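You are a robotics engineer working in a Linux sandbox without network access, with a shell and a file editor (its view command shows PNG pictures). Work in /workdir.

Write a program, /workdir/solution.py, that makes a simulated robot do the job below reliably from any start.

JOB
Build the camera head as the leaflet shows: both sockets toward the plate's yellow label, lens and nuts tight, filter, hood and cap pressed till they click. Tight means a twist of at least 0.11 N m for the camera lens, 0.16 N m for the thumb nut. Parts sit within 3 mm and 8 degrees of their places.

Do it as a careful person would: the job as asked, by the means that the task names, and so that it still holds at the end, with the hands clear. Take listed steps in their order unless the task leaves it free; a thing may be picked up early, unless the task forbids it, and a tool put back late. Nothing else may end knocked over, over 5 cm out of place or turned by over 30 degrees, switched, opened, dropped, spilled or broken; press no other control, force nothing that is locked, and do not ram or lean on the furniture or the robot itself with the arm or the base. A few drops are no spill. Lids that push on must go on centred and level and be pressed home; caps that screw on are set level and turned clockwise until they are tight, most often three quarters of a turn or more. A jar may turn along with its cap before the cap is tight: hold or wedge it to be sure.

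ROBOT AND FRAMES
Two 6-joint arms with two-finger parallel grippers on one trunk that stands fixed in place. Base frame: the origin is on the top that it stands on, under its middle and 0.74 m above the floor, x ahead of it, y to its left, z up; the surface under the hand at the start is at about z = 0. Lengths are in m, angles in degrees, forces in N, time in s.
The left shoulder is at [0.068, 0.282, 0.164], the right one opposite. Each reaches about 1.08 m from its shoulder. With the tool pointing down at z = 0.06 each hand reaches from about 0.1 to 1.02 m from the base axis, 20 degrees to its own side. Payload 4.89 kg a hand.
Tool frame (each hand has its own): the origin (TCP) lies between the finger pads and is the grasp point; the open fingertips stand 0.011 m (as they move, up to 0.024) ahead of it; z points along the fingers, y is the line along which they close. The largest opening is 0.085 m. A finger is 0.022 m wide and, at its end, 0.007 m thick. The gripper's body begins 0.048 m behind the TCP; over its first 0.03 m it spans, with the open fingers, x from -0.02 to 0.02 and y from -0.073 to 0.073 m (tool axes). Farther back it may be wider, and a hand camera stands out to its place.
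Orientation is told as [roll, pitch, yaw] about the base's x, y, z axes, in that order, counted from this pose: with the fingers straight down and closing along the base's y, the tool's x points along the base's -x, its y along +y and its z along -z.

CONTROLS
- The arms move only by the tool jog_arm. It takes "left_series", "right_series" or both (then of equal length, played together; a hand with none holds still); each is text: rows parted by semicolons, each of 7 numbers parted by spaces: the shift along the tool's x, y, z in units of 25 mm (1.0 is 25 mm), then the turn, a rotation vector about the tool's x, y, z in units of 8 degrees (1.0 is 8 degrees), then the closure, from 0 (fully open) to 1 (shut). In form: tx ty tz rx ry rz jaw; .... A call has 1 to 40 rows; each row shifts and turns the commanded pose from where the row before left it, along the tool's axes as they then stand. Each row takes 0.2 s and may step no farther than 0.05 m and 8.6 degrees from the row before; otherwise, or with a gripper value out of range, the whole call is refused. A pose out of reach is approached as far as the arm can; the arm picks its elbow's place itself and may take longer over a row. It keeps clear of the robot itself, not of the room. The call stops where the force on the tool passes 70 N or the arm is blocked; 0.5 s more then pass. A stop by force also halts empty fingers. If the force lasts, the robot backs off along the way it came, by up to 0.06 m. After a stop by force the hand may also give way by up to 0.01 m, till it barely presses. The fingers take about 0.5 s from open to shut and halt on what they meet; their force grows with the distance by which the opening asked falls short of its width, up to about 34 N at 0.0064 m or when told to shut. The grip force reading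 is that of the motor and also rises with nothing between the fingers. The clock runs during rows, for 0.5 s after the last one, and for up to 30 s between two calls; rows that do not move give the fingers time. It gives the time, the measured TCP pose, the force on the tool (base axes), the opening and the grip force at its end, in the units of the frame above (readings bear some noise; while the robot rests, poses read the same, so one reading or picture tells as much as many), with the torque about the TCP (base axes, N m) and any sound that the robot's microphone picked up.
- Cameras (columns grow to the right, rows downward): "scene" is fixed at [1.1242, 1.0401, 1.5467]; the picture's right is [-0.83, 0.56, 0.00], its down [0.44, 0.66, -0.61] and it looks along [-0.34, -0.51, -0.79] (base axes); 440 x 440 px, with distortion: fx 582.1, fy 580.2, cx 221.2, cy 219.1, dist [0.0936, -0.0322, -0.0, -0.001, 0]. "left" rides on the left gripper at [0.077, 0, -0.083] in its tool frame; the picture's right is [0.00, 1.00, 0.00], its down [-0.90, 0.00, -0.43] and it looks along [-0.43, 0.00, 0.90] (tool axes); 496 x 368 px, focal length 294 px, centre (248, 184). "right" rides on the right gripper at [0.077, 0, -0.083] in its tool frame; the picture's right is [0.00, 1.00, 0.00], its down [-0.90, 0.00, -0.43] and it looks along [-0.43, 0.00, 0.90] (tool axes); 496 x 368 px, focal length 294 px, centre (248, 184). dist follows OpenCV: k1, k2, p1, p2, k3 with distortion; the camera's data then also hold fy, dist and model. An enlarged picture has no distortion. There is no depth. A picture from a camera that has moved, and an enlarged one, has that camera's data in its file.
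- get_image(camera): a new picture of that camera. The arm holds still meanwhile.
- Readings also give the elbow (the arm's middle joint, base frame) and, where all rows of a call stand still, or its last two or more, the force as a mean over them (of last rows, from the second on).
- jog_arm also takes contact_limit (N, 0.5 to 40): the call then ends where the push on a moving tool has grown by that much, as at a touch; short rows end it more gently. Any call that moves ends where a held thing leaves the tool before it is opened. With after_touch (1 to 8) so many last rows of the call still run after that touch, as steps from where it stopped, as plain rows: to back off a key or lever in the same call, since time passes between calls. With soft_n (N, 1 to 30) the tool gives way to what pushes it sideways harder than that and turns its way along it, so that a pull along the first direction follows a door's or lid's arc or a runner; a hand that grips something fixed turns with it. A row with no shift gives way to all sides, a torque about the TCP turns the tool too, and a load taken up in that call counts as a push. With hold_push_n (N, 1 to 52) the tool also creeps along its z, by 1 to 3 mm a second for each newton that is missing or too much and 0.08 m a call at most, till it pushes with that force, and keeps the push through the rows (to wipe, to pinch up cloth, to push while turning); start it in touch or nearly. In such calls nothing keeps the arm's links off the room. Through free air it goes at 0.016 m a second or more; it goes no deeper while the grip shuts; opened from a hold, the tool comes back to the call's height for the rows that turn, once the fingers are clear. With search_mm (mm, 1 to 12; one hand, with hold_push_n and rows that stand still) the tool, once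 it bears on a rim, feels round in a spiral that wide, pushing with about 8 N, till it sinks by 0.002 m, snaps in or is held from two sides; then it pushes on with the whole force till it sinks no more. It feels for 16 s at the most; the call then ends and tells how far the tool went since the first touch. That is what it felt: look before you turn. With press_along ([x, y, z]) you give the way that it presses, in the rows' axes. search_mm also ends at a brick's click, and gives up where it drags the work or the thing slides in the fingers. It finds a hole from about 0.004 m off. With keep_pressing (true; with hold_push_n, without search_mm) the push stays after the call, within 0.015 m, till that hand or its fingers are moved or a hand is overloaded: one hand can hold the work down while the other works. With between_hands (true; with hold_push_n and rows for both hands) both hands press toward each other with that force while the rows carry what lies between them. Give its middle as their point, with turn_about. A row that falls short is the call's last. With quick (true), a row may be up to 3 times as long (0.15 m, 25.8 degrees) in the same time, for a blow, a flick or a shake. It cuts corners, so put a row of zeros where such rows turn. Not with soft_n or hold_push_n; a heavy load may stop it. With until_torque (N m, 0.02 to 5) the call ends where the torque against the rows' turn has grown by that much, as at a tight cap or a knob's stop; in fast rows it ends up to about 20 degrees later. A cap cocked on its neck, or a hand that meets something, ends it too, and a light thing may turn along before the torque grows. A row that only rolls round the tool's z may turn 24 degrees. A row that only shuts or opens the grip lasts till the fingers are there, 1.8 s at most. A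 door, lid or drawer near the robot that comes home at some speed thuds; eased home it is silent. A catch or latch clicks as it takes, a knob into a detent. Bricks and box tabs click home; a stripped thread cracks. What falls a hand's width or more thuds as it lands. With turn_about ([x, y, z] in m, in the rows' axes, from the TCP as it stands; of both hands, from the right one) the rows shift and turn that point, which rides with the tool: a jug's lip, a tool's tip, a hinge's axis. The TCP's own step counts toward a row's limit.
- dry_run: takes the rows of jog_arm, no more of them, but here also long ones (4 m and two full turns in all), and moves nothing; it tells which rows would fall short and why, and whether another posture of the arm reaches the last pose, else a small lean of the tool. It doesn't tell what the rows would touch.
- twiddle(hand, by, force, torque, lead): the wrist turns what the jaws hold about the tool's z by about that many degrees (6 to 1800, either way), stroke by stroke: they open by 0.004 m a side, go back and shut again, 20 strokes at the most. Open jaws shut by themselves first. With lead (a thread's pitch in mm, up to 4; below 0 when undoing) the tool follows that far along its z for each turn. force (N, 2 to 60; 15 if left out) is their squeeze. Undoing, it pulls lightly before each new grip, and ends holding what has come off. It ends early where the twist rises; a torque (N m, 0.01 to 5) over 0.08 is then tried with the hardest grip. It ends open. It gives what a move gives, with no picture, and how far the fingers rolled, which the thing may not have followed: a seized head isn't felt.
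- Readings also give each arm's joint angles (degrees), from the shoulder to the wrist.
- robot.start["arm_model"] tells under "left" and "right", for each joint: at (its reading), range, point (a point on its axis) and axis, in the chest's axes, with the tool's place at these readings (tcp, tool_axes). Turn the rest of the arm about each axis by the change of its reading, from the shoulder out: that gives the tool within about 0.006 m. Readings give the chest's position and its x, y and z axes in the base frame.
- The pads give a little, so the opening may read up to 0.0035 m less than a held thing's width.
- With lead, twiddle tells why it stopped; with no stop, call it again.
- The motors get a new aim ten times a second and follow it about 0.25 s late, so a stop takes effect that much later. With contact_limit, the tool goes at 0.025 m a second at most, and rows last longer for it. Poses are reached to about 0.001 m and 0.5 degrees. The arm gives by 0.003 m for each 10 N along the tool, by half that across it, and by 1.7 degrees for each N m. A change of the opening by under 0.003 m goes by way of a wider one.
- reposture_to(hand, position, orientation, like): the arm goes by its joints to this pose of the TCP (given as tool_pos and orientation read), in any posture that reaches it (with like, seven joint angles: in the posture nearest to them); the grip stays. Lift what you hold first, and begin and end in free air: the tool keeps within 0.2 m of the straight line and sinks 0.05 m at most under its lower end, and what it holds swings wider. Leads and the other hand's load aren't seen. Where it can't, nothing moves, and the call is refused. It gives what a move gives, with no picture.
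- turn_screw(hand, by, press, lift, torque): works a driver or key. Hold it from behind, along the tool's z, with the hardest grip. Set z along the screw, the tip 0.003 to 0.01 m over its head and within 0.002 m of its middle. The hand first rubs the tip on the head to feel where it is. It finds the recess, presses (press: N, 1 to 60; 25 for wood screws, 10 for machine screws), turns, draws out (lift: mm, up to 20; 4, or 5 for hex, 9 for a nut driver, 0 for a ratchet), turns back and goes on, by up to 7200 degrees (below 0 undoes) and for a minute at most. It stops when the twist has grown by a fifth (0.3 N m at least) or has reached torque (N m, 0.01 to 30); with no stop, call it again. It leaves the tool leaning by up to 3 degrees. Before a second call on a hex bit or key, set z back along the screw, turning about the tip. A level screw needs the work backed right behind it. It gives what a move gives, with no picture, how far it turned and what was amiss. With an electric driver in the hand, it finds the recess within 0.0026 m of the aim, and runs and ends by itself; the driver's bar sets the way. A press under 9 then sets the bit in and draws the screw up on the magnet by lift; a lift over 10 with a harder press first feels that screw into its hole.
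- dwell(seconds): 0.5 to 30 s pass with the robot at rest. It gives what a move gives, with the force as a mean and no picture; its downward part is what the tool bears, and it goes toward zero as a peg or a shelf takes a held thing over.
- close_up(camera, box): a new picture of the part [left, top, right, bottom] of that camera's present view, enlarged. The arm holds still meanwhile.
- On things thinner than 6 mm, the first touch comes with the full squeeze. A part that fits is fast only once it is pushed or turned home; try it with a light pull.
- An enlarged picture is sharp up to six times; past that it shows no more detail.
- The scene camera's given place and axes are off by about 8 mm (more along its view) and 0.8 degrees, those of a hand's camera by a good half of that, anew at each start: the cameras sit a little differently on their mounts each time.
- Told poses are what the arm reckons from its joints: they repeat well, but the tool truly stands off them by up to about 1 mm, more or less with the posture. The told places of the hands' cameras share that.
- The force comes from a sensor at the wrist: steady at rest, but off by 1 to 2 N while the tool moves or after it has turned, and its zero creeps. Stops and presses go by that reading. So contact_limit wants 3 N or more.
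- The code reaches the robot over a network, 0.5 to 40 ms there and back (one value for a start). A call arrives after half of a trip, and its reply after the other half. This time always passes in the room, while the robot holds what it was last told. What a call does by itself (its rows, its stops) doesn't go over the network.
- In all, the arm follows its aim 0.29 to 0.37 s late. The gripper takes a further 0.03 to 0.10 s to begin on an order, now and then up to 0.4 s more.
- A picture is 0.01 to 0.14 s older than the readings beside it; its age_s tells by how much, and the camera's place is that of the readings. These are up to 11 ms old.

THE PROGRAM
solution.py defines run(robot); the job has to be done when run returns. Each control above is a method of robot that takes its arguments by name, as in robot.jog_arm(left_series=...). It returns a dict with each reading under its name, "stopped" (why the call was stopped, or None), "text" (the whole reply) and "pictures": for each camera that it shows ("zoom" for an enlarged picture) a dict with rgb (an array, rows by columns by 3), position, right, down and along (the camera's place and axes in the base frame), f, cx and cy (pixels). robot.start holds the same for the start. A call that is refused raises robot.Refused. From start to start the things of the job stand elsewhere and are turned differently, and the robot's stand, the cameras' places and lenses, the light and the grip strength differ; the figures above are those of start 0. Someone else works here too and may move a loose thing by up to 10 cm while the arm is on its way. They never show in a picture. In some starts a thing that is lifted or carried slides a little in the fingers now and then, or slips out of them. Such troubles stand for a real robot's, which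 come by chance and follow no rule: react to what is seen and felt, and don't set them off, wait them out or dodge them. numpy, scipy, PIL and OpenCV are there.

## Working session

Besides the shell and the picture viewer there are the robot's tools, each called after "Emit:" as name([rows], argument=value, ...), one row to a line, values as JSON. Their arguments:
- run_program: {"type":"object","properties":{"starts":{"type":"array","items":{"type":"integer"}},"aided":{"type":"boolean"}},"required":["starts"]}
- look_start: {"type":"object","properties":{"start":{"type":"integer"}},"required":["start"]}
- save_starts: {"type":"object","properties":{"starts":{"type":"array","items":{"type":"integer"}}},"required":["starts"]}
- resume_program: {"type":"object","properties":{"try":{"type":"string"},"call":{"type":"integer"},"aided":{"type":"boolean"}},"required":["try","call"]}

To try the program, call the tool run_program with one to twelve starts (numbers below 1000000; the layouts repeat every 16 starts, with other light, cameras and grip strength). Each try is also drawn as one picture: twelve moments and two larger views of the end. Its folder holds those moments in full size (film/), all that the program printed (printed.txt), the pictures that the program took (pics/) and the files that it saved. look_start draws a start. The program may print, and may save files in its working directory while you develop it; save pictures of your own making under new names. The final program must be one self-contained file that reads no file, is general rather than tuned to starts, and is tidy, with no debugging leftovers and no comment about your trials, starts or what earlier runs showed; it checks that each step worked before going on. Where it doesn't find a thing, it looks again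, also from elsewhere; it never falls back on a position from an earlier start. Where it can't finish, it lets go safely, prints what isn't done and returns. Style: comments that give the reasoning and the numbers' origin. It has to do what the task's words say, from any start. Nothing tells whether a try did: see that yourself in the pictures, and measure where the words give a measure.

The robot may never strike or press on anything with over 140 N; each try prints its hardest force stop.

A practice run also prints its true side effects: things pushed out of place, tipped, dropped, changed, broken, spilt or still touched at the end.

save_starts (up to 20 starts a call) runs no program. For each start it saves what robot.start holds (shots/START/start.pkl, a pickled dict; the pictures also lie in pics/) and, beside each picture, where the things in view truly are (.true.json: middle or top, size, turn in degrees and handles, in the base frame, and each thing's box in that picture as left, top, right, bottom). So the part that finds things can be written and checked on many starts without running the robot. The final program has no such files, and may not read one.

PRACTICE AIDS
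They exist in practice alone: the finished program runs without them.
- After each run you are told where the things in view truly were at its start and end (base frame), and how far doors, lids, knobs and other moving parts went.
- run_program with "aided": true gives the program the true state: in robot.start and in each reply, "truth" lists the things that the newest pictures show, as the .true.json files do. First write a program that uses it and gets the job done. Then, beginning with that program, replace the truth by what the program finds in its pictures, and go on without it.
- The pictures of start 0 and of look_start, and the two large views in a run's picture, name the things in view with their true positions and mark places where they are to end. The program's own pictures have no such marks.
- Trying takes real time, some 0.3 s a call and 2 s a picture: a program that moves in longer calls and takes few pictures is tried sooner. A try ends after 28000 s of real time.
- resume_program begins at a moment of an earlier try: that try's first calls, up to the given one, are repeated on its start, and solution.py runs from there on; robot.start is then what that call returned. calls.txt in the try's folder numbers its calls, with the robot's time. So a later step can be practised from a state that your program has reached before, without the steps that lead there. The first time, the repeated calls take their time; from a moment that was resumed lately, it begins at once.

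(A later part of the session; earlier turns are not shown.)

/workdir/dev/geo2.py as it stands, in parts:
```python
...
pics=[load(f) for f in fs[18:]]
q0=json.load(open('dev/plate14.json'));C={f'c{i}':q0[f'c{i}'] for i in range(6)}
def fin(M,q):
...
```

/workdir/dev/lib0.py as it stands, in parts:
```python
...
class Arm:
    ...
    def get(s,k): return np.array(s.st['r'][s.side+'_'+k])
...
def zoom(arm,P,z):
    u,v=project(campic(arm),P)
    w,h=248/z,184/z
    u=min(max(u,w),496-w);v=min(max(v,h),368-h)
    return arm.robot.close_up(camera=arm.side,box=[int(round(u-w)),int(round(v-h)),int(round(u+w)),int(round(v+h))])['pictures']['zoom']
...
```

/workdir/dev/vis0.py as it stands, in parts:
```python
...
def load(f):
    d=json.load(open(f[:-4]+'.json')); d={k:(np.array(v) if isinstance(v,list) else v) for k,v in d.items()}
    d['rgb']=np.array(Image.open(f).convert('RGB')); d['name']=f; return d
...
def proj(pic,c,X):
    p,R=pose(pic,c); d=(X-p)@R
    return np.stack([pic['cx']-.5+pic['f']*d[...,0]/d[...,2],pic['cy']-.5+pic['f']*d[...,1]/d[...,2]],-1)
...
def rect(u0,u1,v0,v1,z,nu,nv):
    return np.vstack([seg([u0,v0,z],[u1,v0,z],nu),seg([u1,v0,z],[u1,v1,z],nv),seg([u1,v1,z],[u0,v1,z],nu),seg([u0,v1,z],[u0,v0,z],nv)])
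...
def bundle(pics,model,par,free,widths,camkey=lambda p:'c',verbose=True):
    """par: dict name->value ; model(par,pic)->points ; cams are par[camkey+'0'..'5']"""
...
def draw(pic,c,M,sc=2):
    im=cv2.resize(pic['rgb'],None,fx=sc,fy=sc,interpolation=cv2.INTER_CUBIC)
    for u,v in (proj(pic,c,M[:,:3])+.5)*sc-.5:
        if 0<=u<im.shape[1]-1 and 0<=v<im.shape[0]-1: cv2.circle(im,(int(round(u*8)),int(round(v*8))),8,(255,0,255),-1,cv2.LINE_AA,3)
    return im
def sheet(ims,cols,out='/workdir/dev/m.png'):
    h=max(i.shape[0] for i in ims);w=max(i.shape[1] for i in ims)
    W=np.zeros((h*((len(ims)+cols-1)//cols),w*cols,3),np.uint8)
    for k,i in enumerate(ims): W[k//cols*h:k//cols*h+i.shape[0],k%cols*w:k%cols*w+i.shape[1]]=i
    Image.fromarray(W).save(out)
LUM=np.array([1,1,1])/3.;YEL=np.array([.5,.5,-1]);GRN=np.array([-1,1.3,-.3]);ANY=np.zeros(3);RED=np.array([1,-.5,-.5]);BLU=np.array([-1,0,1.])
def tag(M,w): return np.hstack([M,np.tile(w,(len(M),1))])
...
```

Emit:
run_program(starts=[14])

```text
start 14: the program ran to its end; ended at 82 s after 63 calls; force stops 0; side effects: none; picture: runs/006_start14/film.png
truly, at the start (base frame, m): head plate middle [0.512, 0.097, 0.065], turned 81.0 degrees; inspection camera middle [0.484, -0.042, 0.024], turned 99.0 degrees; line laser middle [0.57, 0.227, 0.023], turned 114.0 degrees; line laser middle [0.516, 0.238, 0.023], turned 60.0 degrees; spacer tube middle [0.4, -0.225, 0.05], turned 90.0 degrees; spacer tube middle [0.4, -0.17, 0.05], turned 90.0 degrees; spacer tube middle [0.4, -0.115, 0.05], turned 90.0 degrees; ring light middle [0.413, 0.318, 0.009], turned 91.0 degrees; diffuser ring middle [0.41, 0.508, 0.005], turned 108.0 degrees; camera lens middle [0.493, -0.128, 0.023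], turned 101.0 degrees; lens filter middle [0.477, -0.227, 0.008], turned 91.0 degrees; lens hood middle [0.632, -0.233, 0.016], turned 115.0 degrees; lens cap middle [0.604, -0.127, 0.006], turned 71.0 degrees; thumb nut middle [0.539, 0.4, 0.007], turned 60.0 degrees; thumb nut middle [0.65, 0.322, 0.007], turned 93.0 degrees; thumb nut middle [0.587, 0.35, 0.007], turned 91.0 degrees
truly, at the end (base frame, m): head plate middle [0.512, 0.097, 0.065], turned 81.0 degrees; inspection camera middle [0.484, -0.042, 0.024], turned 99.0 degrees; line laser middle [0.57, 0.227, 0.023], turned 114.0 degrees; line laser middle [0.516, 0.238, 0.023], turned 60.0 degrees; spacer tube middle [0.4, -0.225, 0.05], turned 90.0 degrees; spacer tube middle [0.4, -0.17, 0.05], turned 90.0 degrees; spacer tube middle [0.4, -0.115, 0.05], turned 90.0 degrees; ring light middle [0.413, 0.318, 0.009], turned 91.0 degrees; diffuser ring middle [0.41, 0.508, 0.005], turned 108.0 degrees; camera lens middle [0.493, -0.128, 0.023], turned 101.0 degrees; lens filter middle [0.477, -0.227, 0.008], turned 91.0 degrees; lens hood middle [0.632, -0.233, 0.016], turned 115.0 degrees; lens cap middle [0.604, -0.127, 0.006], turned 71.0 degrees; thumb nut middle [0.539, 0.4, 0.007], turned 60.0 degrees; thumb nut middle [0.65, 0.322, 0.007], turned 93.0 degrees; thumb nut middle [0.587, 0.35, 0.007], turned 91.0 degrees
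-0.2  1.1]
   up 10 [ 0.5502 -0.3996  0.0278] [ 0.2 -0.2  0.6]
0.5 0.0419 [ 0.5503 -0.4     0.0224] [-0.4 -0.3  1.4] stopped in row 7 (right hand): the force on the tool changed by as much as was asked; the commanded pose now lies on the row's line, as far along as the tool got 52.1
    [ 0.5503 -0.4     0.0224] [-0.4 -0.3  1.4]
   zero rows [ 0.5503 -0.4001  0.0224] [-0.1 -0.3  1.1]
   up 10 [ 0.55   -0.4002  0.032 ] [-0.5 -0.2  0.2]
0.75 0.0211 [ 0.5504 -0.4     0.0242] [-0.1 -0.6  0.7] stopped in row 6 (right hand): the force on the tool changed by as much as was asked; the commanded pose now lies on the row's line, as far along as the tool got 59.6
    [ 0.5504 -0.4     0.0242] [-0.1 -0.6  0.7]
   zero rows [ 0.5503 -0.3999  0.0242] [ 0.  -0.7  0.4]
   up 10 [ 0.5499 -0.4001  0.0344] [0.3 0.1 0.1]
1 0.0 [ 0.5501 -0.4001  0.024 ] [-0.4  0.6  0.6] stopped in row 7 (right hand): the force on the tool changed by as much as was asked; the commanded pose now lies on the row's line, as far along as the tool got 67.2
    [ 0.5501 -0.4001  0.024 ] [-0.4  0.6  0.6]
   zero rows [ 0.5501 -0.4001  0.024 ] [-0.2  0.7  0.1]
   up 10 [ 0.5499 -0.4     0.0337] [ 0.2  0.2 -0.3]
t: 70.3
left_tool_pos: [0.4999, 0.3996, 0.35]
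left_orientation: [-0.3, -0.1, 0.0]
left_ft_force: [-0.1, 0.2, 0.1]
left_torque: [-0.03, -0.01, 0.0]
left_opening: 0.0851
left_finger_force: 0.0
left_joint angles: [-15.3, -9.9, 0.0, 98.5, 88.6, 89.7, -15.2]
left_elbow: [-0.008, 0.394, 0.5831]
right_tool_pos: [0.5499, -0.4, 0.0337]
right_orientation: [0.3, 0.1, 0.2]
right_ft_force: [0.5, 0.1, -0.3]
right_torque: [-0.01, 0.07, 0.0]
right_opening: 0.0
right_finger_force: 16.6
right_joint angles: [-13.6, 15.8, 0.0, 123.4, 139.1, 89.8, -13.8]
right_elbow: [0.1741, -0.4411, 0.5731]
right joints allow a turn about the tool's z of: [180.0, -160.0]
chest position: [0.0001, 0.0, 0.1639]
chest axes: [[1.0, 0.0, 0.0], [0.0, 1.0, 0.0], [0.0, 0.0, 1.0]]
[ 0.55   -0.4     0.0337] [0.3 0.1 0.2]
[ 0.55   -0.4     0.0337] [0.3 0.1 0.2]
[ 0.55   -0.4     0.0337] [0.3 0.1 0.2]
[ 0.55   -0.4     0.0337] [0.3 0.1 0.2]
[ 0.55   -0.4     0.0337] [0.3 0.1 0.2]
[ 0.55   -0.4     0.0337] [0.3 0.1 0.2]
[ 0.55   -0.4     0.0337] [0.3 0.1 0.2]
[ 0.55   -0.4     0.0337] [0.3 0.1 0.2]
[ 0.55   -0.4     0.0337] [0.3 0.1 0.2]
[ 0.5486 -0.4     0.0338] [0.3 0.1 0.2]
[0.5486, -0.4, 0.0338] [0.3, 0.1, 0.2] [-0.2, 0.6, -0.3]
[0.5487, -0.4, 0.0338] [0.3, 0.1, 0.2] [-0.2, 0.6, -0.2]
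[0.5487, -0.4, 0.0338] [0.3, 0.1, 0.2] [0.1, 0.7, -0.2]
```

```bash
cd /workdir; head -13 runs/006_start14/printed.txt | cut -c1-150; cat > dev/geo3.py <<'E'
import sys;sys.path.insert(0,'dev')
from vis0 import *
fs=sorted(glob.glob('runs/006_start14/pics/*zoom.png'))
q=json.load(open('dev/plate14.json'));c=np.array([q[f'c{i}'] for i in range(6)])*[1e-3,1e-3,1e-3,.01745,.01745,.01745]
out=[]
for f in [fs[0],fs[1],fs[2],fs[3]]:
    p=load(f)
    res=0.0004
    A,B=np.meshgrid(np.arange(-0.125,0.085,res),np.arange(0.17,-0.04,-res))
    X=np.stack([0.55+A,-0.05+0*A,0.25+B],-1)
    uv=proj(p,c,X).astype(np.float32)
    im=cv2.remap(p['rgb'],uv[...,0],uv[...,1],cv2.INTER_CUBIC)
    im=(255*(im/255.)**0.55).astype(np.uint8)
    for a in np.arange(-0.12,0.09,0.02):
        x=int((a+0.125)/res);cv2.line(im,(x,0),(x,im.shape[0]),(255,0,0) if abs(a)<1e-6 else (255,255,0),1);cv2.putText(im,'%d'%round(a*1000),(x+1,12),0,.4,(255,0,255))
    for b in np.arange(-0.04,0.17,0.02):
        y=int((0.17-b)/res);cv2.line(im,(0,y),(im.shape[1],y),(255,0,0) if abs(b)<1e-6 else (255,255,0),1);cv2.putText(im,'%d'%round(b*1000),(1,y-2),0,.4,(255,0,255))
    out.append(im)
sheet(out,2)
E
python3 dev/geo3.py
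```

```text
0 0 [ 0.5498 -0.0503  0.2508] [0. 0. 0.] 0.0851
90 0 [ 0.55   -0.05    0.2496] [ 0.1 -0.1 90.2] 0.0851
90 0.5 [ 0.55   -0.05    0.2497] [ 0.1 -0.1 90.1] 0.0429
90 0.85 [ 0.5499 -0.0499  0.2496] [-0.3  0.2 89.7] 0.0129
-90 0.85 [ 0.5499 -0.0501  0.2503] [ -0.2   0.  -90. ] 0.0129
0 0.0851 [ 0.5503 -0.4004  0.011 ] [0.3 0.1 0.7] stopped in row 13 (right hand): the force on the tool changed by as much as was asked; the commanded 
    [ 0.5503 -0.4004  0.011 ] [0.3 0.1 0.7]
   zero rows [ 0.5502 -0.4005  0.0111] [0.3 0.1 0.3]
   up 10 [ 0.5498 -0.4006  0.0208] [ 0.2  0.3 -0.7]
0.25 0.064 [ 0.5504 -0.3997  0.0181] [ 0.5 -0.5  1.3] stopped in row 9 (right hand): the force on the tool changed by as much as was asked; the comman
    [ 0.5504 -0.3997  0.0181] [ 0.5 -0.5  1.3]
   zero rows [ 0.5503 -0.3997  0.0181] [ 0.9 -0.2  1.1]
   up 10 [ 0.5502 -0.3996  0.0278] [ 0.2 -0.2  0.6]
```

View /workdir/dev/m.png

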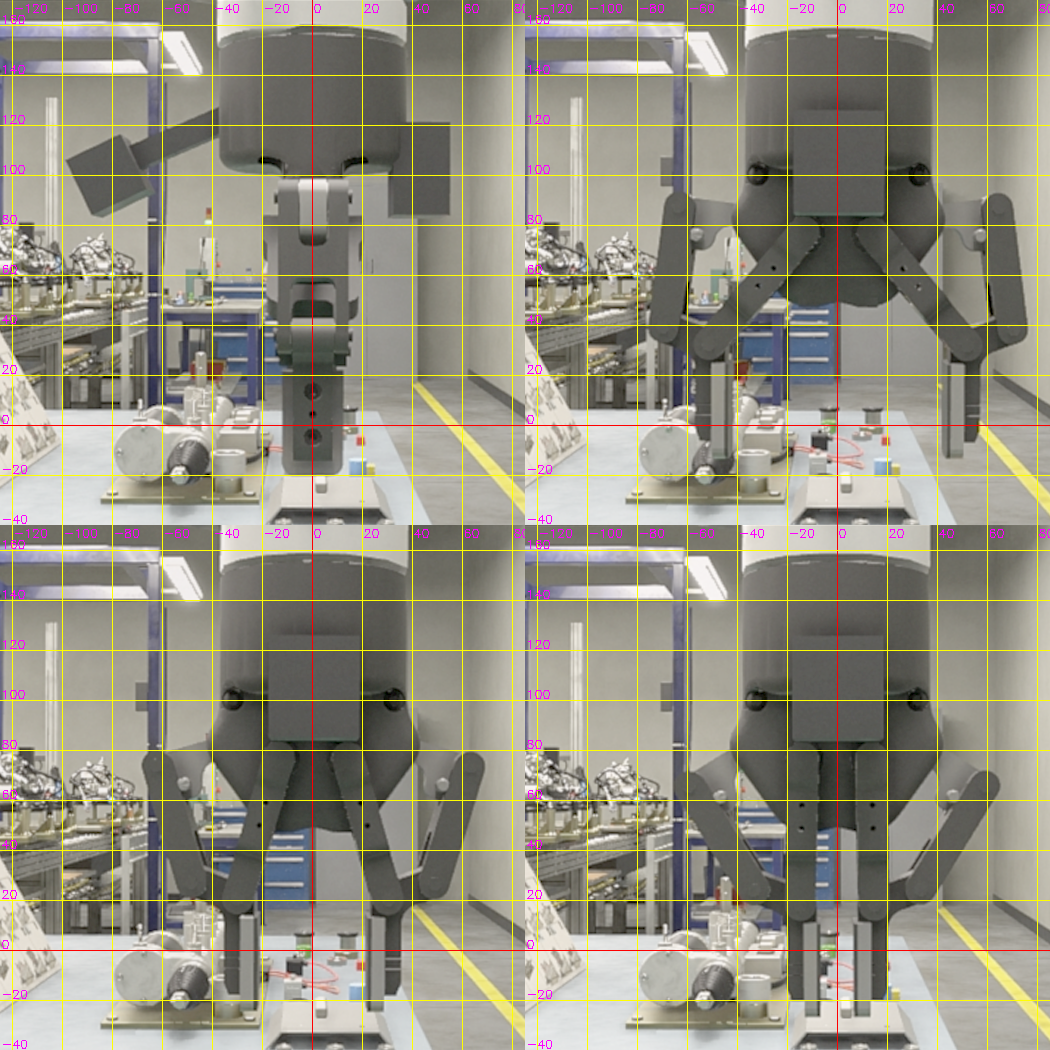

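```bash
cd /workdir; mkdir -p src; cat > src/a_vision.py <<'E'
import cv2
import numpy as np
from scipy.ndimage import gaussian_filter1d
from scipy.spatial.transform import Rotation

MM = 1e-3
UP = np.array([0.0, 0.0, 1.0])


# ---------------------------------------------------------------- poses

def turn(vector):
    return Rotation.from_rotvec(vector).as_matrix()


def spin(degrees):
    return turn(UP * np.radians(degrees))


def wrap(degrees, period=360.0):
    return (degrees + period / 2) % period - period / 2


def heading(degrees):
    return spin(degrees)[:, 0]


class Pose:
    """A rigid frame: origin p (m) and axes as the columns of R."""

    def __init__(self, p=(0, 0, 0), R=np.eye(3)):
        self.p, self.R = np.array(p, float), np.array(R, float)

    def __matmul__(self, other):
        return Pose(self(other.p), self.R @ other.R)

    def __call__(self, points):
        return np.asarray(points, float) @ self.R.T + self.p

    def inv(self):
        return Pose(-self.p @ self.R, self.R.T)

    def shifted(self, by):
        return Pose(self.p + by, self.R)

    def nudged(self, x):
        """Shifted by x[:3] and turned about its own origin by x[3:6], both in the outer axes."""
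        return Pose(self.p + x[:3], turn(x[3:6]) @ self.R)

    @property
    def yaw(self):
        return np.degrees(np.arctan2(self.R[1, 0], self.R[0, 0]))

    @property
    def tilt(self):
        return np.degrees(np.arccos(min(1.0, self.R[2, 2])))


def upright(p, yaw=0.0):
    return Pose(p, spin(yaw))


# ---------------------------------------------------------------- pictures

# Colour differences that an edge shows from its inner to its outer side.
BRIGHT = np.array([1, 1, 1]) / 3
DARK = -BRIGHT
YELLOW = np.array([0.5, 0.5, -1.0])
RED = np.array([1.0, -0.5, -0.5])
BLUE = np.array([-0.3, -0.7, 1.0])
OFF_MAT = np.array([1.0, -1.3, 0.3])      # blind to grey, so shadows and glints count little
ANY = np.zeros(3)
MAT_COLOUR = np.array([88.0, 138.0, 110.0])   # the mat under neutral light; pictures are balanced to it


def ramp(value, low, high):
    return np.clip((value - low) / (high - low), 0, 1)


def mat_balance(rgb):
    """Gains that give the green mat its usual colour, or None where little of it shows."""
    pixels = rgb[::3, ::3].reshape(-1, 3).astype(float)
    r, g, b = pixels.T
    green = (g > 1.2 * r) & (g > b) & (g > 40)
    return MAT_COLOUR / np.median(pixels[green], axis=0) if green.mean() > 0.15 else None


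class View:
    """One picture with its camera. `mount` is the camera's true pose in its told frame."""

    def __init__(self, picture, gains, mount=Pose()):
        self.image = (picture["rgb"] * gains).astype(np.float32)
        u, _, vt = np.linalg.svd(np.column_stack([picture[k] for k in ("right", "down", "along")]))
        self.told = Pose(picture["position"], u @ vt)
        self.camera = self.told @ mount
        self.f = picture["f"]
        self.centre = np.array([picture["cx"], picture["cy"]]) - 0.5   # told from the picture's corner
        self._classes = None

    def pixels(self, points, camera=None):
        camera = camera or self.camera
        d = (points - camera.p) @ camera.R
        return self.centre + self.f * d[..., :2] / np.maximum(d[..., 2:], 1e-3)

    def inside(self, uv, margin=3):
        height, width = self.image.shape[:2]
        return (uv > margin).all(-1) & (uv < [width - 1 - margin, height - 1 - margin]).all(-1)

    def classes(self, name):
        """How well each pixel fits a colour class, 0 to 1; a leading '-' asks for the opposite."""
        if self._classes is None:
            r, g, b = cv2.split(cv2.GaussianBlur(self.image, (0, 0), 0.6))
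            light = (r + g + b) / 3
            green = (g - r) / (g + r + 20)        # 0.2 on the mat, 0 on grey things
            blue = ramp((b - g) / (b + g + 20), 0.06, 0.15)
            warm = ramp(-green, 0.08, 0.2)
            yellow = ramp((np.minimum(r, g) - b) / (light + 20), 0.2, 0.4) * (1 - warm)
            mat = ramp(green, 0.07, 0.14) * (1 - blue)
            grey = (1 - mat) * (1 - warm) * (1 - blue) * (1 - yellow)
            self._classes = {
                "mat": mat, "blue": blue, "red": warm, "grey": grey,
                "yellow": yellow * ramp(light, 90, 120),
                "dark": ramp(-light, -105, -80),
                "black": ramp(-light, -115, -90) * (1 - warm) * (1 - ramp(green, 0.1, 0.18)),
                "pale": grey * ramp(light, 45, 75),
                "white": (1 - mat) * (1 - warm) * (1 - blue) * ramp(light, 125, 160),
            }
        return 1 - self._classes[name[1:]] if name[0] == "-" else self._classes[name]

    def sample(self, name, points):
        """The class's value at points of the room; 0 where they lie outside the picture."""
        uv = self.pixels(points).astype(np.float32).reshape(-1, points.shape[-2], 2)
        values = cv2.remap(self.classes(name), uv[..., 0], uv[..., 1], cv2.INTER_LINEAR)
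        return values.reshape(points.shape[:-1])


def search(view, zones, centre, half, cell):
    """Places near `centre` where an upright part shows its rings of colour: [(score, point)], best first.

    Each zone (z, inner radius, outer radius, class; mm) is read in the level plane at its own
    height, which undoes the perspective. The score is the geometric mean over the zones.
    """
    rim = int(max(zone[2] for zone in zones) * MM / cell) + 1
    nx, ny = (np.broadcast_to(half, 2) / cell).astype(int) + rim
    gx, gy = np.meshgrid(np.arange(-nx, nx + 1) * cell, np.arange(-ny, ny + 1) * cell, indexing="ij")
    radius = np.hypot(*np.mgrid[-rim:rim + 1, -rim:rim + 1]) * cell / MM
    score = 1.0
    for z, inner, outer, name in zones:
        plane = np.dstack([gx, gy, np.full_like(gx, z * MM)]) + centre
        ring = ((radius >= inner) & (radius <= outer)).astype(np.float32)
        mean = cv2.filter2D(view.sample(name, plane), -1, ring / ring.sum(), borderType=cv2.BORDER_CONSTANT)
        score = score * np.maximum(mean, 0)
    score = score[rim:-rim, rim:-rim] ** (1 / len(zones))
    gx, gy = gx[rim:-rim, rim:-rim], gy[rim:-rim, rim:-rim]
    found = []
    while len(found) < 6 and score.max() > 0.3:
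        i = np.unravel_index(score.argmax(), score.shape)
        found.append((float(score[i]), centre + [gx[i], gy[i], 0]))
        score[np.hypot(gx - gx[i], gy - gy[i]) < rim * cell] = 0
    return found


def search_yaw(view, marks, place, period=360):
    """The turn of an upright part at which its marks (x, y, z, radius, class; mm) show best."""
    yaws = np.arange(-period / 2, period / 2, 1.0)
    turns = np.array([spin(a) for a in yaws])
    pattern = np.array([[0, 0, 0]] + [r * heading(a) for r in (0.5, 1) for a in range(0, 360, 45)])
    score = 0
    for x, y, z, radius, name in marks:
        points = ([x, y, z] + radius * pattern) * MM
        score = score + view.sample(name, np.einsum("aij,nj->ani", turns, points) + place).mean(1)
    score = gaussian_filter1d(score / len(marks), 1.5, mode="wrap")
    return yaws[score.argmax()], score.max()


# ---------------------------------------------------------------- fitting outlines
# An outline is an array of edge points: place (3), tangent (3; the inner side lies to its left),
# the normal of the face that must look at the camera (3), and the colour difference (3).

def edge_points(places, tangents, faces, colour):
    n = len(places)
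    return np.hstack([places * MM] + [np.broadcast_to(a, (n, 3)) for a in (tangents, faces, colour)])


def circle(radius, z, colour, at=(0, 0), n=48, foot=False):
    """A level circle (mm). At the foot of a wall only the half toward the camera shows."""
    out = np.array([heading(a) for a in (np.arange(n) + 0.5) * 360 / n])
    return edge_points(radius * out + [at[0], at[1], z], np.cross(UP, out), out if foot else UP, colour)


def line(a, b, colour, n, face=UP):
    a, b = np.array(a, float), np.array(b, float)
    return edge_points(a + (b - a) * np.linspace(0.12, 0.88, n)[:, None], (b - a) / np.linalg.norm(b - a),
                       face, colour)


def rectangle(x0, x1, y0, y1, z, colour, pitch=3.5):
    corners = np.array([[x0, y0, z], [x1, y0, z], [x1, y1, z], [x0, y1, z], [x0, y0, z]], float)
    return np.vstack([line(a, b, colour, max(2, int(np.linalg.norm(b - a) / pitch)))
                      for a, b in zip(corners, corners[1:])])


def flanks(radius, z0, z1, colour, eye, at=(0, 0), n=16):
    """The two contour lines of an upright cylinder (mm) as seen from `eye` (m, in the part's frame)."""
    dx, dy = eye[:2] / MM - at
    if np.hypot(dx, dy) < 2 * radius:
        return np.zeros((0, 12))
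    toward, apart = np.degrees(np.arctan2(dy, dx)), np.degrees(np.arccos(radius / np.hypot(dx, dy)))
    lines = []
    for sign, ends in ((1, (z0, z1)), (-1, (z1, z0))):
        foot = radius * heading(toward + sign * apart) + [at[0], at[1], 0]
        lines.append(line(foot + UP * ends[0], foot + UP * ends[1], colour, n, heading(toward)))
    return np.vstack(lines)


def find_edges(view, camera, pose, outline, reach):
    """Looks across each outline point, `reach` pixels either way, for the edge that belongs to it."""
    places = pose(outline[:, :3])
    uv = view.pixels(places, camera)
    along = view.pixels(places + 0.1 * MM * outline[:, 3:6] @ pose.R.T, camera) - uv
    along /= np.linalg.norm(along, axis=1, keepdims=True) + 1e-12
    inward = np.column_stack([along[:, 1], -along[:, 0]])
    steps = np.arange(-reach - 2, reach + 2.01, 0.5)
    profile = 0
    for k in (-1, 0, 1):
        at = (uv[:, None] + steps[:, None] * inward[:, None] + k * along[:, None]).astype(np.float32)
        profile = profile + cv2.remap(view.image, at[..., 0], at[..., 1], cv2.INTER_LINEAR,
                                      borderMode=cv2.BORDER_REPLICATE) / 3
    slope = 2 * gaussian_filter1d(profile, 1.4, axis=1, order=1)
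    colour = outline[:, 9:]
    rise = np.where(colour.any(1)[:, None], (slope * colour[:, None]).sum(2), np.linalg.norm(slope, axis=2) / 2)
    peak = np.zeros(rise.shape, bool)
    peak[:, 4:-4] = (rise[:, 4:-4] >= rise[:, 5:-3]) & (rise[:, 4:-4] > rise[:, 3:-5])
    best = np.clip((rise * peak * np.exp(-0.5 * (steps / (0.8 * reach)) ** 2)).argmax(1), 1, len(steps) - 2)
    rows = np.arange(len(best))
    a, b, c = rise[rows, best - 1], rise[rows, best], rise[rows, best + 1]
    offset = steps[best] + 0.5 * np.clip(0.5 * (a - c) / (a - 2 * b + c - 1e-9), -1, 1)
    expected = view.inside(uv) & (((camera.p - places) * (outline[:, 6:9] @ pose.R.T)).sum(1) > 0)
    # 2.5 grey levels a pixel stands clear of the grain once three profiles are averaged.
    return uv + offset[:, None] * inward, inward, expected, expected & peak[rows, best] & (b > 2.5)


def fit_edges(views, outline, unpack, spread, reaches):
    """Robust Gauss-Newton fit of an outline to the edges in some views.

    unpack(x, view) gives the part's pose and the camera's for the unknowns x; `spread` is how far
    each of them may be from zero. The search narrows through `reaches` (mm at the part).
    Returns x and the share of the expected points that lie on an edge.
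    """
    spread = np.asarray(spread, float)
    x = np.zeros(len(spread))
    for reach in reaches:
        seen, expected = [], 0
        for view in views:
            pose, camera = unpack(x, view)
            points = outline(pose.inv()(camera.p))
            scale = view.f * MM / np.linalg.norm(pose(points[:, :3].mean(0)) - camera.p)
            pixels = max(2.0, reach * scale)
            uv, inward, shown, ok = find_edges(view, camera, pose, points, pixels)
            seen.append((view, points[ok, :3], uv[ok], inward[ok], max(0.4, pixels / 5), max(0.9, 0.25 * scale)))
            expected += shown.sum()

        def misses(y):
            out = []
            for view, places, uv, inward, _, _ in seen:
                pose, camera = unpack(y, view)
                out.append(((view.pixels(pose(places), camera) - uv) * inward).sum(1))
            return np.concatenate(out)

        soft, close = (np.concatenate([np.full(len(s[1]), s[k]) for s in seen]) for k in (4, 5))
        for _ in range(4):
            r = misses(x)
            J = np.column_stack([(misses(x + 1e-6 * e) - r) / 1e-6 for e in np.eye(len(x))])
            # Neighbouring points share their errors, so each counts as good to twice `soft` only.
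            w = 1 / (1 + (r / soft) ** 2) / (2 * soft) ** 2
            x = x - np.linalg.solve(J.T * w @ J + np.diag(spread ** -2), J.T * w @ r + x / spread ** 2)
    return x, (np.abs(misses(x)) < close).sum() / max(expected, 20)


def fit_pose(views, outline, guess, spread, reaches=(2.0, 1.0, 0.5, 0.4)):
    """The pose near `guess` that fits best; `spread` in mm and degrees along the base's axes."""
    spread = np.concatenate([np.multiply(spread[:3], MM), np.radians(spread[3:])])
    x, share = fit_edges(views, outline, lambda x, view: (guess.nudged(x), view.camera), spread, reaches)
    return guess.nudged(x), share
E
cat > dev/det1.py <<'E'
import sys,json,pickle,time;sys.path.insert(0,'src');sys.path.insert(0,'dev')
from a_vision import *
Z={
'head plate':[(14,68,78,'-mat'),(14,30,50,'pale'),(14,70,78,'pale'),(0,84,92,'mat')],
'inspection camera':[(42,19,22,'blue'),(48,14,17,'-mat'),(48,0,12,'-blue'),(42,32,36,'-blue')],
'camera lens':[(45,13.5,17,'black'),(45,0,12,'-mat'),(45,0,12,'-red'),(45,0,12,'-black'),(42,20,24,'-black')],
'lens filter':[(11,17,19,'red'),(16,14,16,'dark'),(16,0,12,'-mat'),(11,21.5,25,'-red')],
'lens hood':[(32,18,21,'black'),(32,0,15,'dark'),(32,0,15,'-blue'),(32,23,27,'-black'),(32,18,21,'grey')],
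'lens cap':[(12,0,23,'red'),(12,0,23,'-dark'),(12,20,24,'red'),(12,27,31,'-red')],
'spacer tube':[(91,0,7.5,'black'),(91,9.5,13,'-black'),(8,10,16,'white')],
'line laser':[(46,0,2.5,'red'),(46,4.5,7,'dark'),(46,4.5,9,'-red')],
'thumb nut':[(14,5,11,'pale'),(14,0,2.5,'dark'),(14,14,18,'mat')],
'ring light':[(18,37,49,'white'),(18,50.5,53,'dark'),(18,0,25,'-white'),(18,33,35,'dark')],
'diffuser ring':[(9,34,52,'white'),(9,0,29,'mat'),(9,55,60,'-white'),(9,49,52,'white'),(9,34,36,'white'),(9,55,60,'-black')],
}
import collections
st=collections.defaultdict(lambda:([],[]))
for s in range(16):
    S=pickle.load(open(f'shots/{s}/start.pkl','rb'))
    T=json.load(open(f'shots/{s}/pics/000_scene.true.json'))['things']
    for side in('left','right'):
        p=S['pictures'][side];g=mat_balance(p['rgb']);v=View(p,g)
        for nm,z in Z.items():
            tr=[np.array(t['centre']) for t in T if t['name']==nm]
            f=search(v,z,np.array([.53,.12,0]),np.array([.2,.5]),0.002 if z[0][2]>30 else 0.001)
            R=max(q[2] for q in z)*MM
            for t in tr:
                ring=np.array([t+R*heading(a) for a in range(0,360,45)]);ring[:,2]=z[0][0]*MM
                if v.inside(v.pixels(ring),8).all():
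                    sc=[a for a,b in f if np.linalg.norm((b-t)[:2])<0.025]
                    st[nm][0].append((round(max(sc+[0]),2),s,side[0]))
            sc=[(round(a,2),s,side[0],b[:2].round(2).tolist()) for a,b in f if min(np.linalg.norm((b-t)[:2]) for t in tr)>0.025]
            st[nm][1].extend(sc)
for nm,(a,b) in st.items():
    print(nm,len(a),'med',np.median([x[0] for x in a]) if a else None,'low',sorted(a)[:4],'\n    false',sorted(b)[::-1][:4])
E
time python3 dev/det1.py
```

```text
head plate 6 med 0.885 low [(0.86, 0, 'l'), (0.86, 13, 'l'), (0.88, 6, 'l'), (0.89, 4, 'l')] 
    false [(0.68, 13, 'l', [0.73, 0.41]), (0.67, 15, 'l', [0.73, 0.35]), (0.67, 0, 'l', [0.73, 0.23]), (0.66, 15, 'l', [0.73, 0.46])]
inspection camera 11 med 0.89 low [(0.8, 14, 'r'), (0.82, 13, 'l'), (0.83, 1, 'l'), (0.84, 8, 'l')] 
    false [(0.61, 13, 'l', [0.6, 0.06]), (0.58, 8, 'l', [0.6, 0.05]), (0.56, 10, 'r', [0.49, -0.11]), (0.56, 1, 'l', [0.56, 0.01])]
camera lens 11 med 0.88 low [(0.83, 11, 'r'), (0.84, 1, 'r'), (0.84, 2, 'r'), (0.85, 3, 'r')] 
    false [(0.8, 13, 'l', [0.43, 0.13]), (0.8, 12, 'l', [0.49, 0.13]), (0.79, 15, 'r', [0.52, -0.26]), (0.79, 14, 'r', [0.51, 0.04])]
lens filter 14 med 0.95 low [(0.91, 10, 'r'), (0.92, 4, 'r'), (0.93, 6, 'r'), (0.94, 2, 'r')] 
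    false [(0.62, 8, 'l', [0.61, -0.08]), (0.62, 6, 'l', [0.58, -0.07]), (0.62, 0, 'l', [0.62, 0.0]), (0.57, 10, 'r', [0.61, -0.1])]
lens hood 17 med 0.92 low [(0.85, 9, 'r'), (0.89, 1, 'r'), (0.89, 4, 'r'), (0.89, 8, 'r')] 
    false [(0.86, 10, 'r', [0.7, 0.1]), (0.85, 12, 'l', [0.69, 0.17]), (0.85, 9, 'r', [0.72, 0.06]), (0.84, 15, 'l', [0.68, 0.19])]
lens cap 17 med 0.99 low [(0.66, 14, 'r'), (0.91, 4, 'r'), (0.92, 6, 'l'), (0.97, 1, 'r')] 
    false [(0.56, 12, 'r', [0.51, -0.27]), (0.56, 0, 'l', [0.64, 0.0]), (0.54, 0, 'r', [0.48, -0.25]), (0.53, 1, 'r', [0.54, -0.23])]
spacer tube 3 med 0.81 low [(0.79, 10, 'r'), (0.81, 10, 'r'), (0.88, 10, 'r')] 
    false [(0.77, 14, 'l', [0.43, 0.35]), (0.77, 8, 'l', [0.5, 0.32]), (0.76, 15, 'l', [0.46, 0.27]), (0.76, 10, 'r', [0.48, 0.11])]
line laser 37 med 0.96 low [(0.89, 13, 'l'), (0.91, 10, 'r'), (0.93, 8, 'l'), (0.93, 8, 'r')] 
    false [(0.83, 14, 'r', [0.47, -0.2]), (0.83, 9, 'r', [0.54, -0.26]), (0.83, 3, 'r', [0.53, -0.24]), (0.83, 2, 'r', [0.49, -0.24])]
thumb nut 47 med 0.98 low [(0.84, 3, 'l'), (0.84, 3, 'l'), (0.89, 1, 'l'), (0.91, 5, 'l')] 
    false [(0.88, 14, 'l', [0.47, 0.32]), (0.87, 15, 'l', [0.51, 0.3]), (0.87, 12, 'l', [0.5, 0.42]), (0.87, 8, 'l', [0.54, 0.28])]
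ring light 8 med 0.815 low [(0.73, 7, 'l'), (0.75, 8, 'l'), (0.79, 4, 'l'), (0.8, 12, 'l')] 
    false [(0.52, 12, 'l', [0.46, 0.47]), (0.45, 7, 'l', [0.46, 0.45]), (0.44, 10, 'r', [0.46, -0.11]), (0.44, 1, 'l', [0.45, 0.48])]
diffuser ring 4 med 0.955 low [(0.94, 1, 'l'), (0.95, 4, 'l'), (0.96, 6, 'l'), (0.96, 13, 'l')] 
    false [(0.69, 15, 'l', [0.45, 0.3]), (0.69, 6, 'l', [0.41, 0.28]), (0.68, 13, 'l', [0.46, 0.3]), (0.68, 12, 'l', [0.48, 0.27])]
real	0m59.757s
user	0m56.410s
sys	0m4.968s
```

```bash
cd /workdir; cat > src/b_parts.py <<'E'


# ---------------------------------------------------------------- the parts

STUDS = [63 * MM * heading(a) for a in (60, 180, 300)]
CUPS = [63 * MM * heading(a) for a in (120, 240)]
STUD_TOP = 131 * MM

LABEL = rectangle(53.1, 71.15, -27, 27, 14.1, YELLOW)
RIM = circle(79.9, 13, OFF_MAT, n=72)
NEST = np.vstack([rectangle(*box, 22, BRIGHT) for box in (
    (-27.5, -23.8, -22.5, 22.5), (-22.5, 22.5, 23.8, 27.5), (-22.5, 22.5, -27.5, -23.8),
    (23.8, 27.5, 8.9, 22.5), (23.8, 27.5, -22.5, -8.9))])
PLATE = np.vstack([LABEL, RIM, NEST])
PLATE_ZONES = [(14, 68, 78, "-mat"), (14, 30, 50, "pale"), (14, 70, 78, "pale"), (0, 84, 92, "mat")]
PLATE_MARKS = [(62, y, 14, 6, "yellow") for y in (-21, -10, 0, 10, 21)]
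E
cat > src/c_hand.py <<'E'


# ---------------------------------------------------------------- the hands

FINGERS_DOWN = np.diag([-1.0, 1.0, -1.0])
FULL_OPENING = 85 * MM
_LEAN = np.radians(25.5)                  # the hand camera's told place and axes in the tool frame
HAND_CAMERA = Pose([0.077, 0, -0.083], [[0, -np.cos(_LEAN), -np.sin(_LEAN)], [1, 0, 0],
                                        [0, -np.sin(_LEAN), np.cos(_LEAN)]])
HAND_FOCAL, HAND_SIZE = 293.6, np.array([496, 368])


def tool(p, yaw=0.0):
    """A tool pose with the fingers straight down."""
    return Pose(p, spin(yaw) @ FINGERS_DOWN)


def tip_ahead(opening):
    """How far the fingertips stand ahead of the TCP: each finger swings on a 57 mm link."""
    return (np.sqrt(57.15 ** 2 - (opening / MM / 2 - 5.4) ** 2) - 32.6) * MM


class Hand:
    def __init__(self, robot, side, readings):
        self.robot, self.side, self.readings = robot, side, readings
        self.jaw = 0.0
        self.mount = Pose()
        self.gains = mat_balance(robot.start["pictures"][side]["rgb"])
        if self.gains is None:
            self.gains = np.ones(3)

    def read(self, name):
        return np.array(self.readings[f"{self.side}_{name}"], float)

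    def call(self, control, **arguments):
        reply = getattr(self.robot, control)(**arguments)
        self.readings.update(reply)
        return reply

    @property
    def pose(self):
        R = Rotation.from_euler("xyz", self.read("orientation"), degrees=True).as_matrix()
        return Pose(self.read("tool_pos"), R @ FINGERS_DOWN)

    @property
    def opening(self):
        return float(self.read("opening"))

    def yaw_of(self, pose):
        return Pose(R=pose.R @ FINGERS_DOWN).yaw

    def azimuth(self, p):
        """The heading of the arm's plane with the TCP at p; the wrist lies 0.134 m beside that plane."""
        side = 1 if self.side == "left" else -1
        dx, dy = p[0] - 0.06, p[1] - 0.42 * side
        return np.degrees(np.arctan2(dy, dx) + side * np.arcsin(0.134 / np.hypot(dx, dy)))

    def wrist(self, pose):
        """The last joint's angle at a pose, counter-clockwise from above; it ends at 175 either way."""
        return wrap(self.yaw_of(pose) - self.azimuth(pose.p))

    def rows(self, start, goal, step=0.04, jaw=None):
        """Rows along the straight line, turning the way that the wrist's range allows."""
        roll = self.yaw_of(goal) - self.yaw_of(start)
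        needed = self.wrist(goal) + self.azimuth(goal.p) - self.wrist(start) - self.azimuth(start.p)
        roll += 360 * round((needed - roll) / 360)
        lean = Rotation.from_matrix(start.R.T @ spin(-roll) @ goal.R).as_rotvec()
        n = int(max(np.linalg.norm(goal.p - start.p) / step, np.hypot(roll, np.degrees(np.linalg.norm(lean))) / 8)) + 1
        poses = [Pose(start.p + (goal.p - start.p) * t, spin(roll * t) @ start.R @ turn(lean * t))
                 for t in np.linspace(0, 1, n + 1)]
        rows = []
        for a, b in zip(poses, poses[1:]):
            d = a.inv() @ b
            rows.append([*(d.p / 0.025), *(Rotation.from_matrix(d.R).as_rotvec(degrees=True) / 8),
                         self.jaw if jaw is None else jaw])
        return rows

    def jog(self, rows, **options):
        for first in range(0, len(rows), 40):
            text = ";".join(" ".join(f"{v:.5f}" for v in row) for row in rows[first:first + 40])
            reply = self.call("jog_arm", **{f"{self.side}_series": text}, **options)
            self.jaw = rows[first:first + 40][-1][6]
            if reply["stopped"]:
                break
        return reply

    def move(self, *goals, step=0.04, jaw=None, **options):
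        """Goes through the goals in straight lines."""
        path = [self.pose, *goals]
        return self.jog([row for a, b in zip(path, path[1:]) for row in self.rows(a, b, step, jaw)], **options)

    def still(self, n=1, jaw=None, **options):
        return self.jog([[0] * 6 + [self.jaw if jaw is None else jaw]] * n, **options)

    def look(self, at=None, size=None):
        """A picture from this hand; with `at`, enlarged to show about `size` (m) round that point."""
        if at is None:
            picture = self.robot.get_image(camera=self.side)["pictures"][self.side]
            gains = mat_balance(picture["rgb"])
            self.gains = self.gains if gains is None else gains
        else:
            d = (self.pose @ HAND_CAMERA @ self.mount).inv()(at)
            zoom = np.clip(HAND_SIZE[1] * np.linalg.norm(d) / (HAND_FOCAL * size), 1.05, 6)
            half = HAND_SIZE / 2 / zoom
            middle = np.clip(HAND_SIZE / 2 + HAND_FOCAL * d[:2] / d[2], half, HAND_SIZE - half)
            box = [int(round(v)) for v in (*(middle - half), *(middle + half))]
            picture = self.robot.close_up(camera=self.side, box=box)["pictures"]["zoom"]
        return View(picture, self.gains, self.mount)
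E
cat > src/d_cal.py <<'E'


def sight_plate(view, near, half):
    for score, place in search(view, PLATE_ZONES, near * [1, 1, 0], half, 2 * MM):
        yaw, marked = search_yaw(view, PLATE_MARKS, place)
        if score > 0.6 and marked > 0.4:
            return upright(place, yaw)


def calibrate(hand, plate):
    views, poses = [], []
    side = 1 if hand.side == "left" else -1
    for yaw, offset, z in ((0, (0.0, 0.07 * side), 0.2), (-100 * side, (0.01, 0), 0.18), (80 * side, (0.01, 0), 0.18), (0, (0.01, -0.04 * side), 0.18)):
        hand.move(tool(plate.p * [1, 1, 0] + spin(yaw) @ [*offset, z], yaw))
        view = hand.look(plate.p + 14 * MM * UP, 0.185)
        guess = sight_plate(view, plate.p, 0.03)
        pose, _ = fit_pose([view], lambda eye: np.vstack([LABEL, RIM]), guess, (5, 5, 8, 1, 1, 3), (5, 3, 1.5))
        pose, share = fit_pose([view], lambda eye: PLATE, pose, (5, 5, 8, 1, 1, 3), (1.5, 1, 0.7))
        print(pose.p.round(4), round(pose.yaw, 2), round(pose.tilt, 2), share)
        views.append(view)
        poses.append(pose)
    start = upright(poses[0].p * [1, 1, 0], poses[0].yaw)
    corners = np.array([0.07 * heading(a) + 0.014 * UP for a in range(0, 360, 90)])
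    spread = np.array([6 * MM] * 3 + [np.radians(0.6)] * 3 + [0.02, 0.02, 0.7 * MM, 0.002, 0.002, 0.05])

    def mismatch(x):
        mount = Pose().nudged(x[:6])
        errors = [((view.told @ mount @ view.camera.inv() @ pose)(corners) - start.nudged(x[6:])(corners)).ravel()
                  for view, pose in zip(views, poses)]
        return np.concatenate(errors + [0.5 * MM * x / spread]) / MM

    rough = least_squares(mismatch, np.zeros(12), x_scale=spread).x
    mount, start = Pose().nudged(rough[:6]), start.nudged(rough[6:])
    x, share = fit_edges(views, lambda eye: PLATE, lambda x, view: (start.nudged(x[6:]), view.told @ mount.nudged(x[:6])),
                         spread, (2, 1, 0.7))
    hand.mount = mount.nudged(x[:6])
    plate = start.nudged(x[6:])
    print(hand.side, (hand.mount.p / MM).round(2), Rotation.from_matrix(hand.mount.R).as_rotvec(degrees=True).round(3),
          (plate.p / MM).round(2), round(plate.yaw, 2), round(plate.tilt, 2), share)
    return plate
E
sed -i 's/^from scipy.spatial.transform import Rotation$/from scipy.optimize import least_squares\nfrom scipy.spatial.transform import Rotation/' src/a_vision.py
cat > dev/x1.py <<'E'

def truth(r,name): return [t for t in r['truth'] if t['name']==name]
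def run(robot):
    S=robot.start;rd=dict(S)
    L=Hand(robot,'left',rd);R=Hand(robot,'right',rd)
    L.move(tool([0.52,0.38,0.30]));R.move(tool([0.52,-0.3,0.3]))
    L.move(tool([0.52,0.25,0.30]))
    v=L.look()
    plate=sight_plate(v,np.array([.5,.1,0]),0.15)
    print(plate.p,plate.yaw)
    calibrate(L,plate)
    L.move(tool([0.5,0.45,0.3]))
    R.move(tool([0.52,-0.1,0.3]));R.look()
    calibrate(R,plate)
    for nm,z in [('inspection camera',.085),('camera lens',.06),('lens filter',.055),('lens hood',.06),('lens cap',.07),('spacer tube',.11)]:
        T=np.array(truth(S,nm)[0]['centre'])
        for yaw,dz,dx in [(0,0.16,0.05),(90,0.07,0),(-60,0.07,0)]:
            if nm=='spacer tube': dz=max(dz,0.11)
            p=R.pose;p.p[2]=0.17
            g=tool(T+[dx,0,dz],yaw)
            R.move(p,tool([*g.p[:2],0.17],yaw),g)
            R.look(T,z)
E
cat src/a_vision.py src/b_parts.py src/c_hand.py src/d_cal.py dev/x1.py > solution.py
```

```text
(no output)
```

Emit:
run_program(starts=[14], aided=true)

```text
start 14: the program ran to its end; ended at 107 s after 59 calls; force stops 0; side effects: none; picture: runs/007_start14/film.png
truly, at the start (base frame, m): head plate middle [0.512, 0.097, 0.065], turned 81.0 degrees; inspection camera middle [0.484, -0.042, 0.024], turned 99.0 degrees; line laser middle [0.57, 0.227, 0.023], turned 114.0 degrees; line laser middle [0.516, 0.238, 0.023], turned 60.0 degrees; spacer tube middle [0.4, -0.225, 0.05], turned 90.0 degrees; spacer tube middle [0.4, -0.17, 0.05], turned 90.0 degrees; spacer tube middle [0.4, -0.115, 0.05], turned 90.0 degrees; ring light middle [0.413, 0.318, 0.009], turned 91.0 degrees; diffuser ring middle [0.41, 0.508, 0.005], turned 108.0 degrees; camera lens middle [0.493, -0.128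, 0.023], turned 101.0 degrees; lens filter middle [0.477, -0.227, 0.008], turned 91.0 degrees; lens hood middle [0.632, -0.233, 0.016], turned 115.0 degrees; lens cap middle [0.604, -0.127, 0.006], turned 71.0 degrees; thumb nut middle [0.539, 0.4, 0.007], turned 60.0 degrees; thumb nut middle [0.65, 0.322, 0.007], turned 93.0 degrees; thumb nut middle [0.587, 0.35, 0.007], turned 91.0 degrees
truly, at the end (base frame, m): head plate middle [0.512, 0.097, 0.065], turned 81.0 degrees; inspection camera middle [0.484, -0.042, 0.024], turned 99.0 degrees; line laser middle [0.57, 0.227, 0.023], turned 114.0 degrees; line laser middle [0.516, 0.238, 0.023], turned 60.0 degrees; spacer tube middle [0.4, -0.225, 0.05], turned 90.0 degrees; spacer tube middle [0.4, -0.17, 0.05], turned 90.0 degrees; spacer tube middle [0.4, -0.115, 0.05], turned 90.0 degrees; ring light middle [0.413, 0.318, 0.009], turned 91.0 degrees; diffuser ring middle [0.41, 0.508, 0.005], turned 108.0 degrees; camera lens middle [0.493, -0.128, 0.023], turned 101.0 degrees; lens filter middle [0.477, -0.227, 0.008], turned 91.0 degrees; lens hood middle [0.632, -0.233, 0.016], turned 115.0 degrees; lens cap middle [0.604, -0.127, 0.006], turned 71.0 degrees; thumb nut middle [0.539, 0.4, 0.007], turned 60.0 degrees; thumb nut middle [0.65, 0.322, 0.007], turned 93.0 degrees; thumb nut middle [0.587, 0.35, 0.007], turned 91.0 degrees
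[0.51  0.096 0.   ] -8.0
[0.508  0.0988 0.002 ] -9.39 0.17 0.9476190476190476
[0.5135 0.1018 0.0016] -9.4 0.32 0.966183574879227
[0.5107 0.0945 0.0017] -9.33 0.25 0.9714285714285714
[0.5081 0.0988 0.0016] -9.33 0.02 0.9714285714285714
left [-1.39  3.24  3.26] [ 0.088  0.149 -0.004] [5.1203e+02 9.8120e+01 5.0000e-02] -9.31 0.05 0.961768219832736
[0.5041 0.1013 0.0106] -9.11 0.4 0.9223300970873787
[0.5103 0.0899 0.0105] -9.14 0.12 0.975609756097561
[0.514  0.1057 0.0108] -9.18 0.18 0.9658536585365853
[0.5046 0.1014 0.0108] -9.2 0.38 0.9902912621359223
right [-2.69  0.78 12.38] [-0.363 -0.187  0.251] [5.1217e+02 9.7870e+01 1.6000e-01] -9.43 0.06 0.951278928136419
```

```bash
cd /workdir; cat > dev/geo4.py <<'E'
import sys;sys.path.insert(0,'dev')
from vis0 import *
fs=sorted(glob.glob('runs/007_start14/pics/*zoom.png'))[8:]
f5=sorted(glob.glob('runs/005_start14/pics/*zoom.png'))[26:]
pics=[load(f) for f in fs];p5=[load(f) for f in f5]
C=dict(zip([f'c{i}' for i in range(6)],[-2.69,.78,12.38,-.363,-.187,.251]))
def fin(M,q):
    M=np.vstack(M);M[:,:3]*=1e-3
    return place(M,q['x']*1e-3,q['y']*1e-3,np.radians(q.get('yaw',0)))
out=[]
def go(k,mod,q,stages,C=C,ps=None):
    ps=ps or pics[3*k:3*k+3]+p5[2*k:2*k+2]
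    q=dict(q,**C)
    for free,ws in stages: q,cam=bundle(ps,mod,q,free.split(),ws,verbose=False)
    print({k:round(float(v),2) for k,v in q.items() if k not in C})
    out.extend(draw(p,cam(q,None),mod(q),1) for p in [ps[0],ps[1],ps[-1]])
def circ(*specs):
    def m(q,p=None): return fin([tag(circle([0,0],q['r%d'%i],q['z%d'%i],48),w) for i,w in enumerate(specs)],q)
    return m
def cam(q,p=None):
    a=q['a'];return fin([tag(rect(-a,a,-a,a,q['h'],12,12),BLU),tag(circle([0,0],q['r0'],q['z0'],48),-BLU),tag(circle([0,0],q['r1'],q['z1'],48),-LUM)],q)
go(0,cam,dict(x=477.2,y=-42.5,yaw=9,a=22,h=42,r0=17.5,z0=48,r1=14,z1=48),[('x y yaw',[12,8,5]),('x y yaw a h r0 z0 r1 z1',[6,4,3])])
go(1,circ(BLU,LUM,-GRN),dict(x=493,y=-127.5,r0=12.5,z0=45,r1=14.7,z1=45,r2=17.5,z2=39),[('x y',[12,8,5]),('x y r0 z0 r1 z1 r2 z2',[6,4,3])])
go(2,circ(RED,-RED,LUM,-LUM),dict(x=477,y=-226.5,r0=19,z0=11,r1=16.5,z1=15,r2=15.7,z2=16,r3=13.3,z3=16),[('x y',[12,8,5]),('x y r0 z0 r1 z1 r2 z2 r3 z3',[6,4,3])])
go(3,circ(-GRN,GRN,LUM),dict(x=632,y=-232.5,r0=21.5,z0=31,r1=17.5,z1=32,r2=20.5,z2=32),[('x y',[12,8,5]),('x y r0 z0 r1 z1 r2 z2',[6,4,3])])
go(4,circ(LUM),dict(x=604,y=-126.5,r0=24.5,z0=12),[('x y',[12,8,5]),('x y r0 z0',[6,4,3])])
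go(5,circ(-LUM,-LUM),dict(x=400,y=-224.5,r0=8,z0=91,r1=4.5,z1=91),[('x y',[12,8,5]),('x y r0 z0 r1 z1',[4,3])])
sheet(out[:9],3,'dev/m1.png');sheet(out[9:],3,'dev/m2.png')
q0=json.load(open('dev/plate14.json'));CL={f'c{i}':q0[f'c{i}'] for i in range(6)}
def lugs(q,r,z,w,n=20): return [tag(circle([q['sr']*np.cos(a),q['sr']*np.sin(a)],r,z,n),w) for a in np.radians([60,180,300])]
def dif(q,p=None):
    M=[tag(circle([0,0],q['ro'],q['h'],60),LUM),tag(circle([0,0],q['ri'],q['h2'],48),-LUM)]+lugs(q,q['hr'],q['hl'],-LUM)+lugs(q,q['lr'],q['hl2'],LUM)
    return fin(M,q)
go(0,dif,dict(x=419,y=512,yaw=18,ro=53,ri=33,h=8,h2=8,sr=63,hr=4,hl=8,lr=9,hl2=8),[('x y yaw',[10,5]),('x y ro ri h h2 yaw sr hr hl lr hl2',[5,3,2])],CL,[load(f) for f in sorted(glob.glob('runs/005_start14/pics/*zoom.png'))[20:22]])
E
python3 dev/geo4.py
```

```text
{'x': 476.86, 'y': -42.81, 'yaw': 9.24, 'a': 21.42, 'h': 41.72, 'r0': 17.44, 'z0': 47.47, 'r1': 13.67, 'z1': 47.93}
{'x': 492.77, 'y': -126.6, 'r0': 12.47, 'z0': 45.05, 'r1': 14.49, 'z1': 44.97, 'r2': 17.43, 'z2': 40.16}
{'x': 477.12, 'y': -225.81, 'r0': 19.26, 'z0': 10.59, 'r1': 16.71, 'z1': 14.68, 'r2': 15.84, 'z2': 15.37, 'r3': 13.83, 'z3': 15.26}
{'x': 631.85, 'y': -232.33, 'r0': 21.44, 'z0': 30.81, 'r1': 17.17, 'z1': 31.23, 'r2': 20.53, 'z2': 31.59}
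{'x': 603.59, 'y': -126.04, 'r0': 24.49, 'z0': 11.88}
{'x': 400.12, 'y': -224.04, 'r0': 7.99, 'z0': 90.03, 'r1': 4.41, 'z1': 90.61}
{'x': 418.82, 'y': 512.2, 'yaw': 18.1, 'ro': 52.91, 'ri': 32.73, 'h': 8.51, 'h2': 8.31, 'sr': 62.89, 'hr': 3.54, 'hl': 8.46, 'lr': 9.46, 'hl2': 9.12}
```

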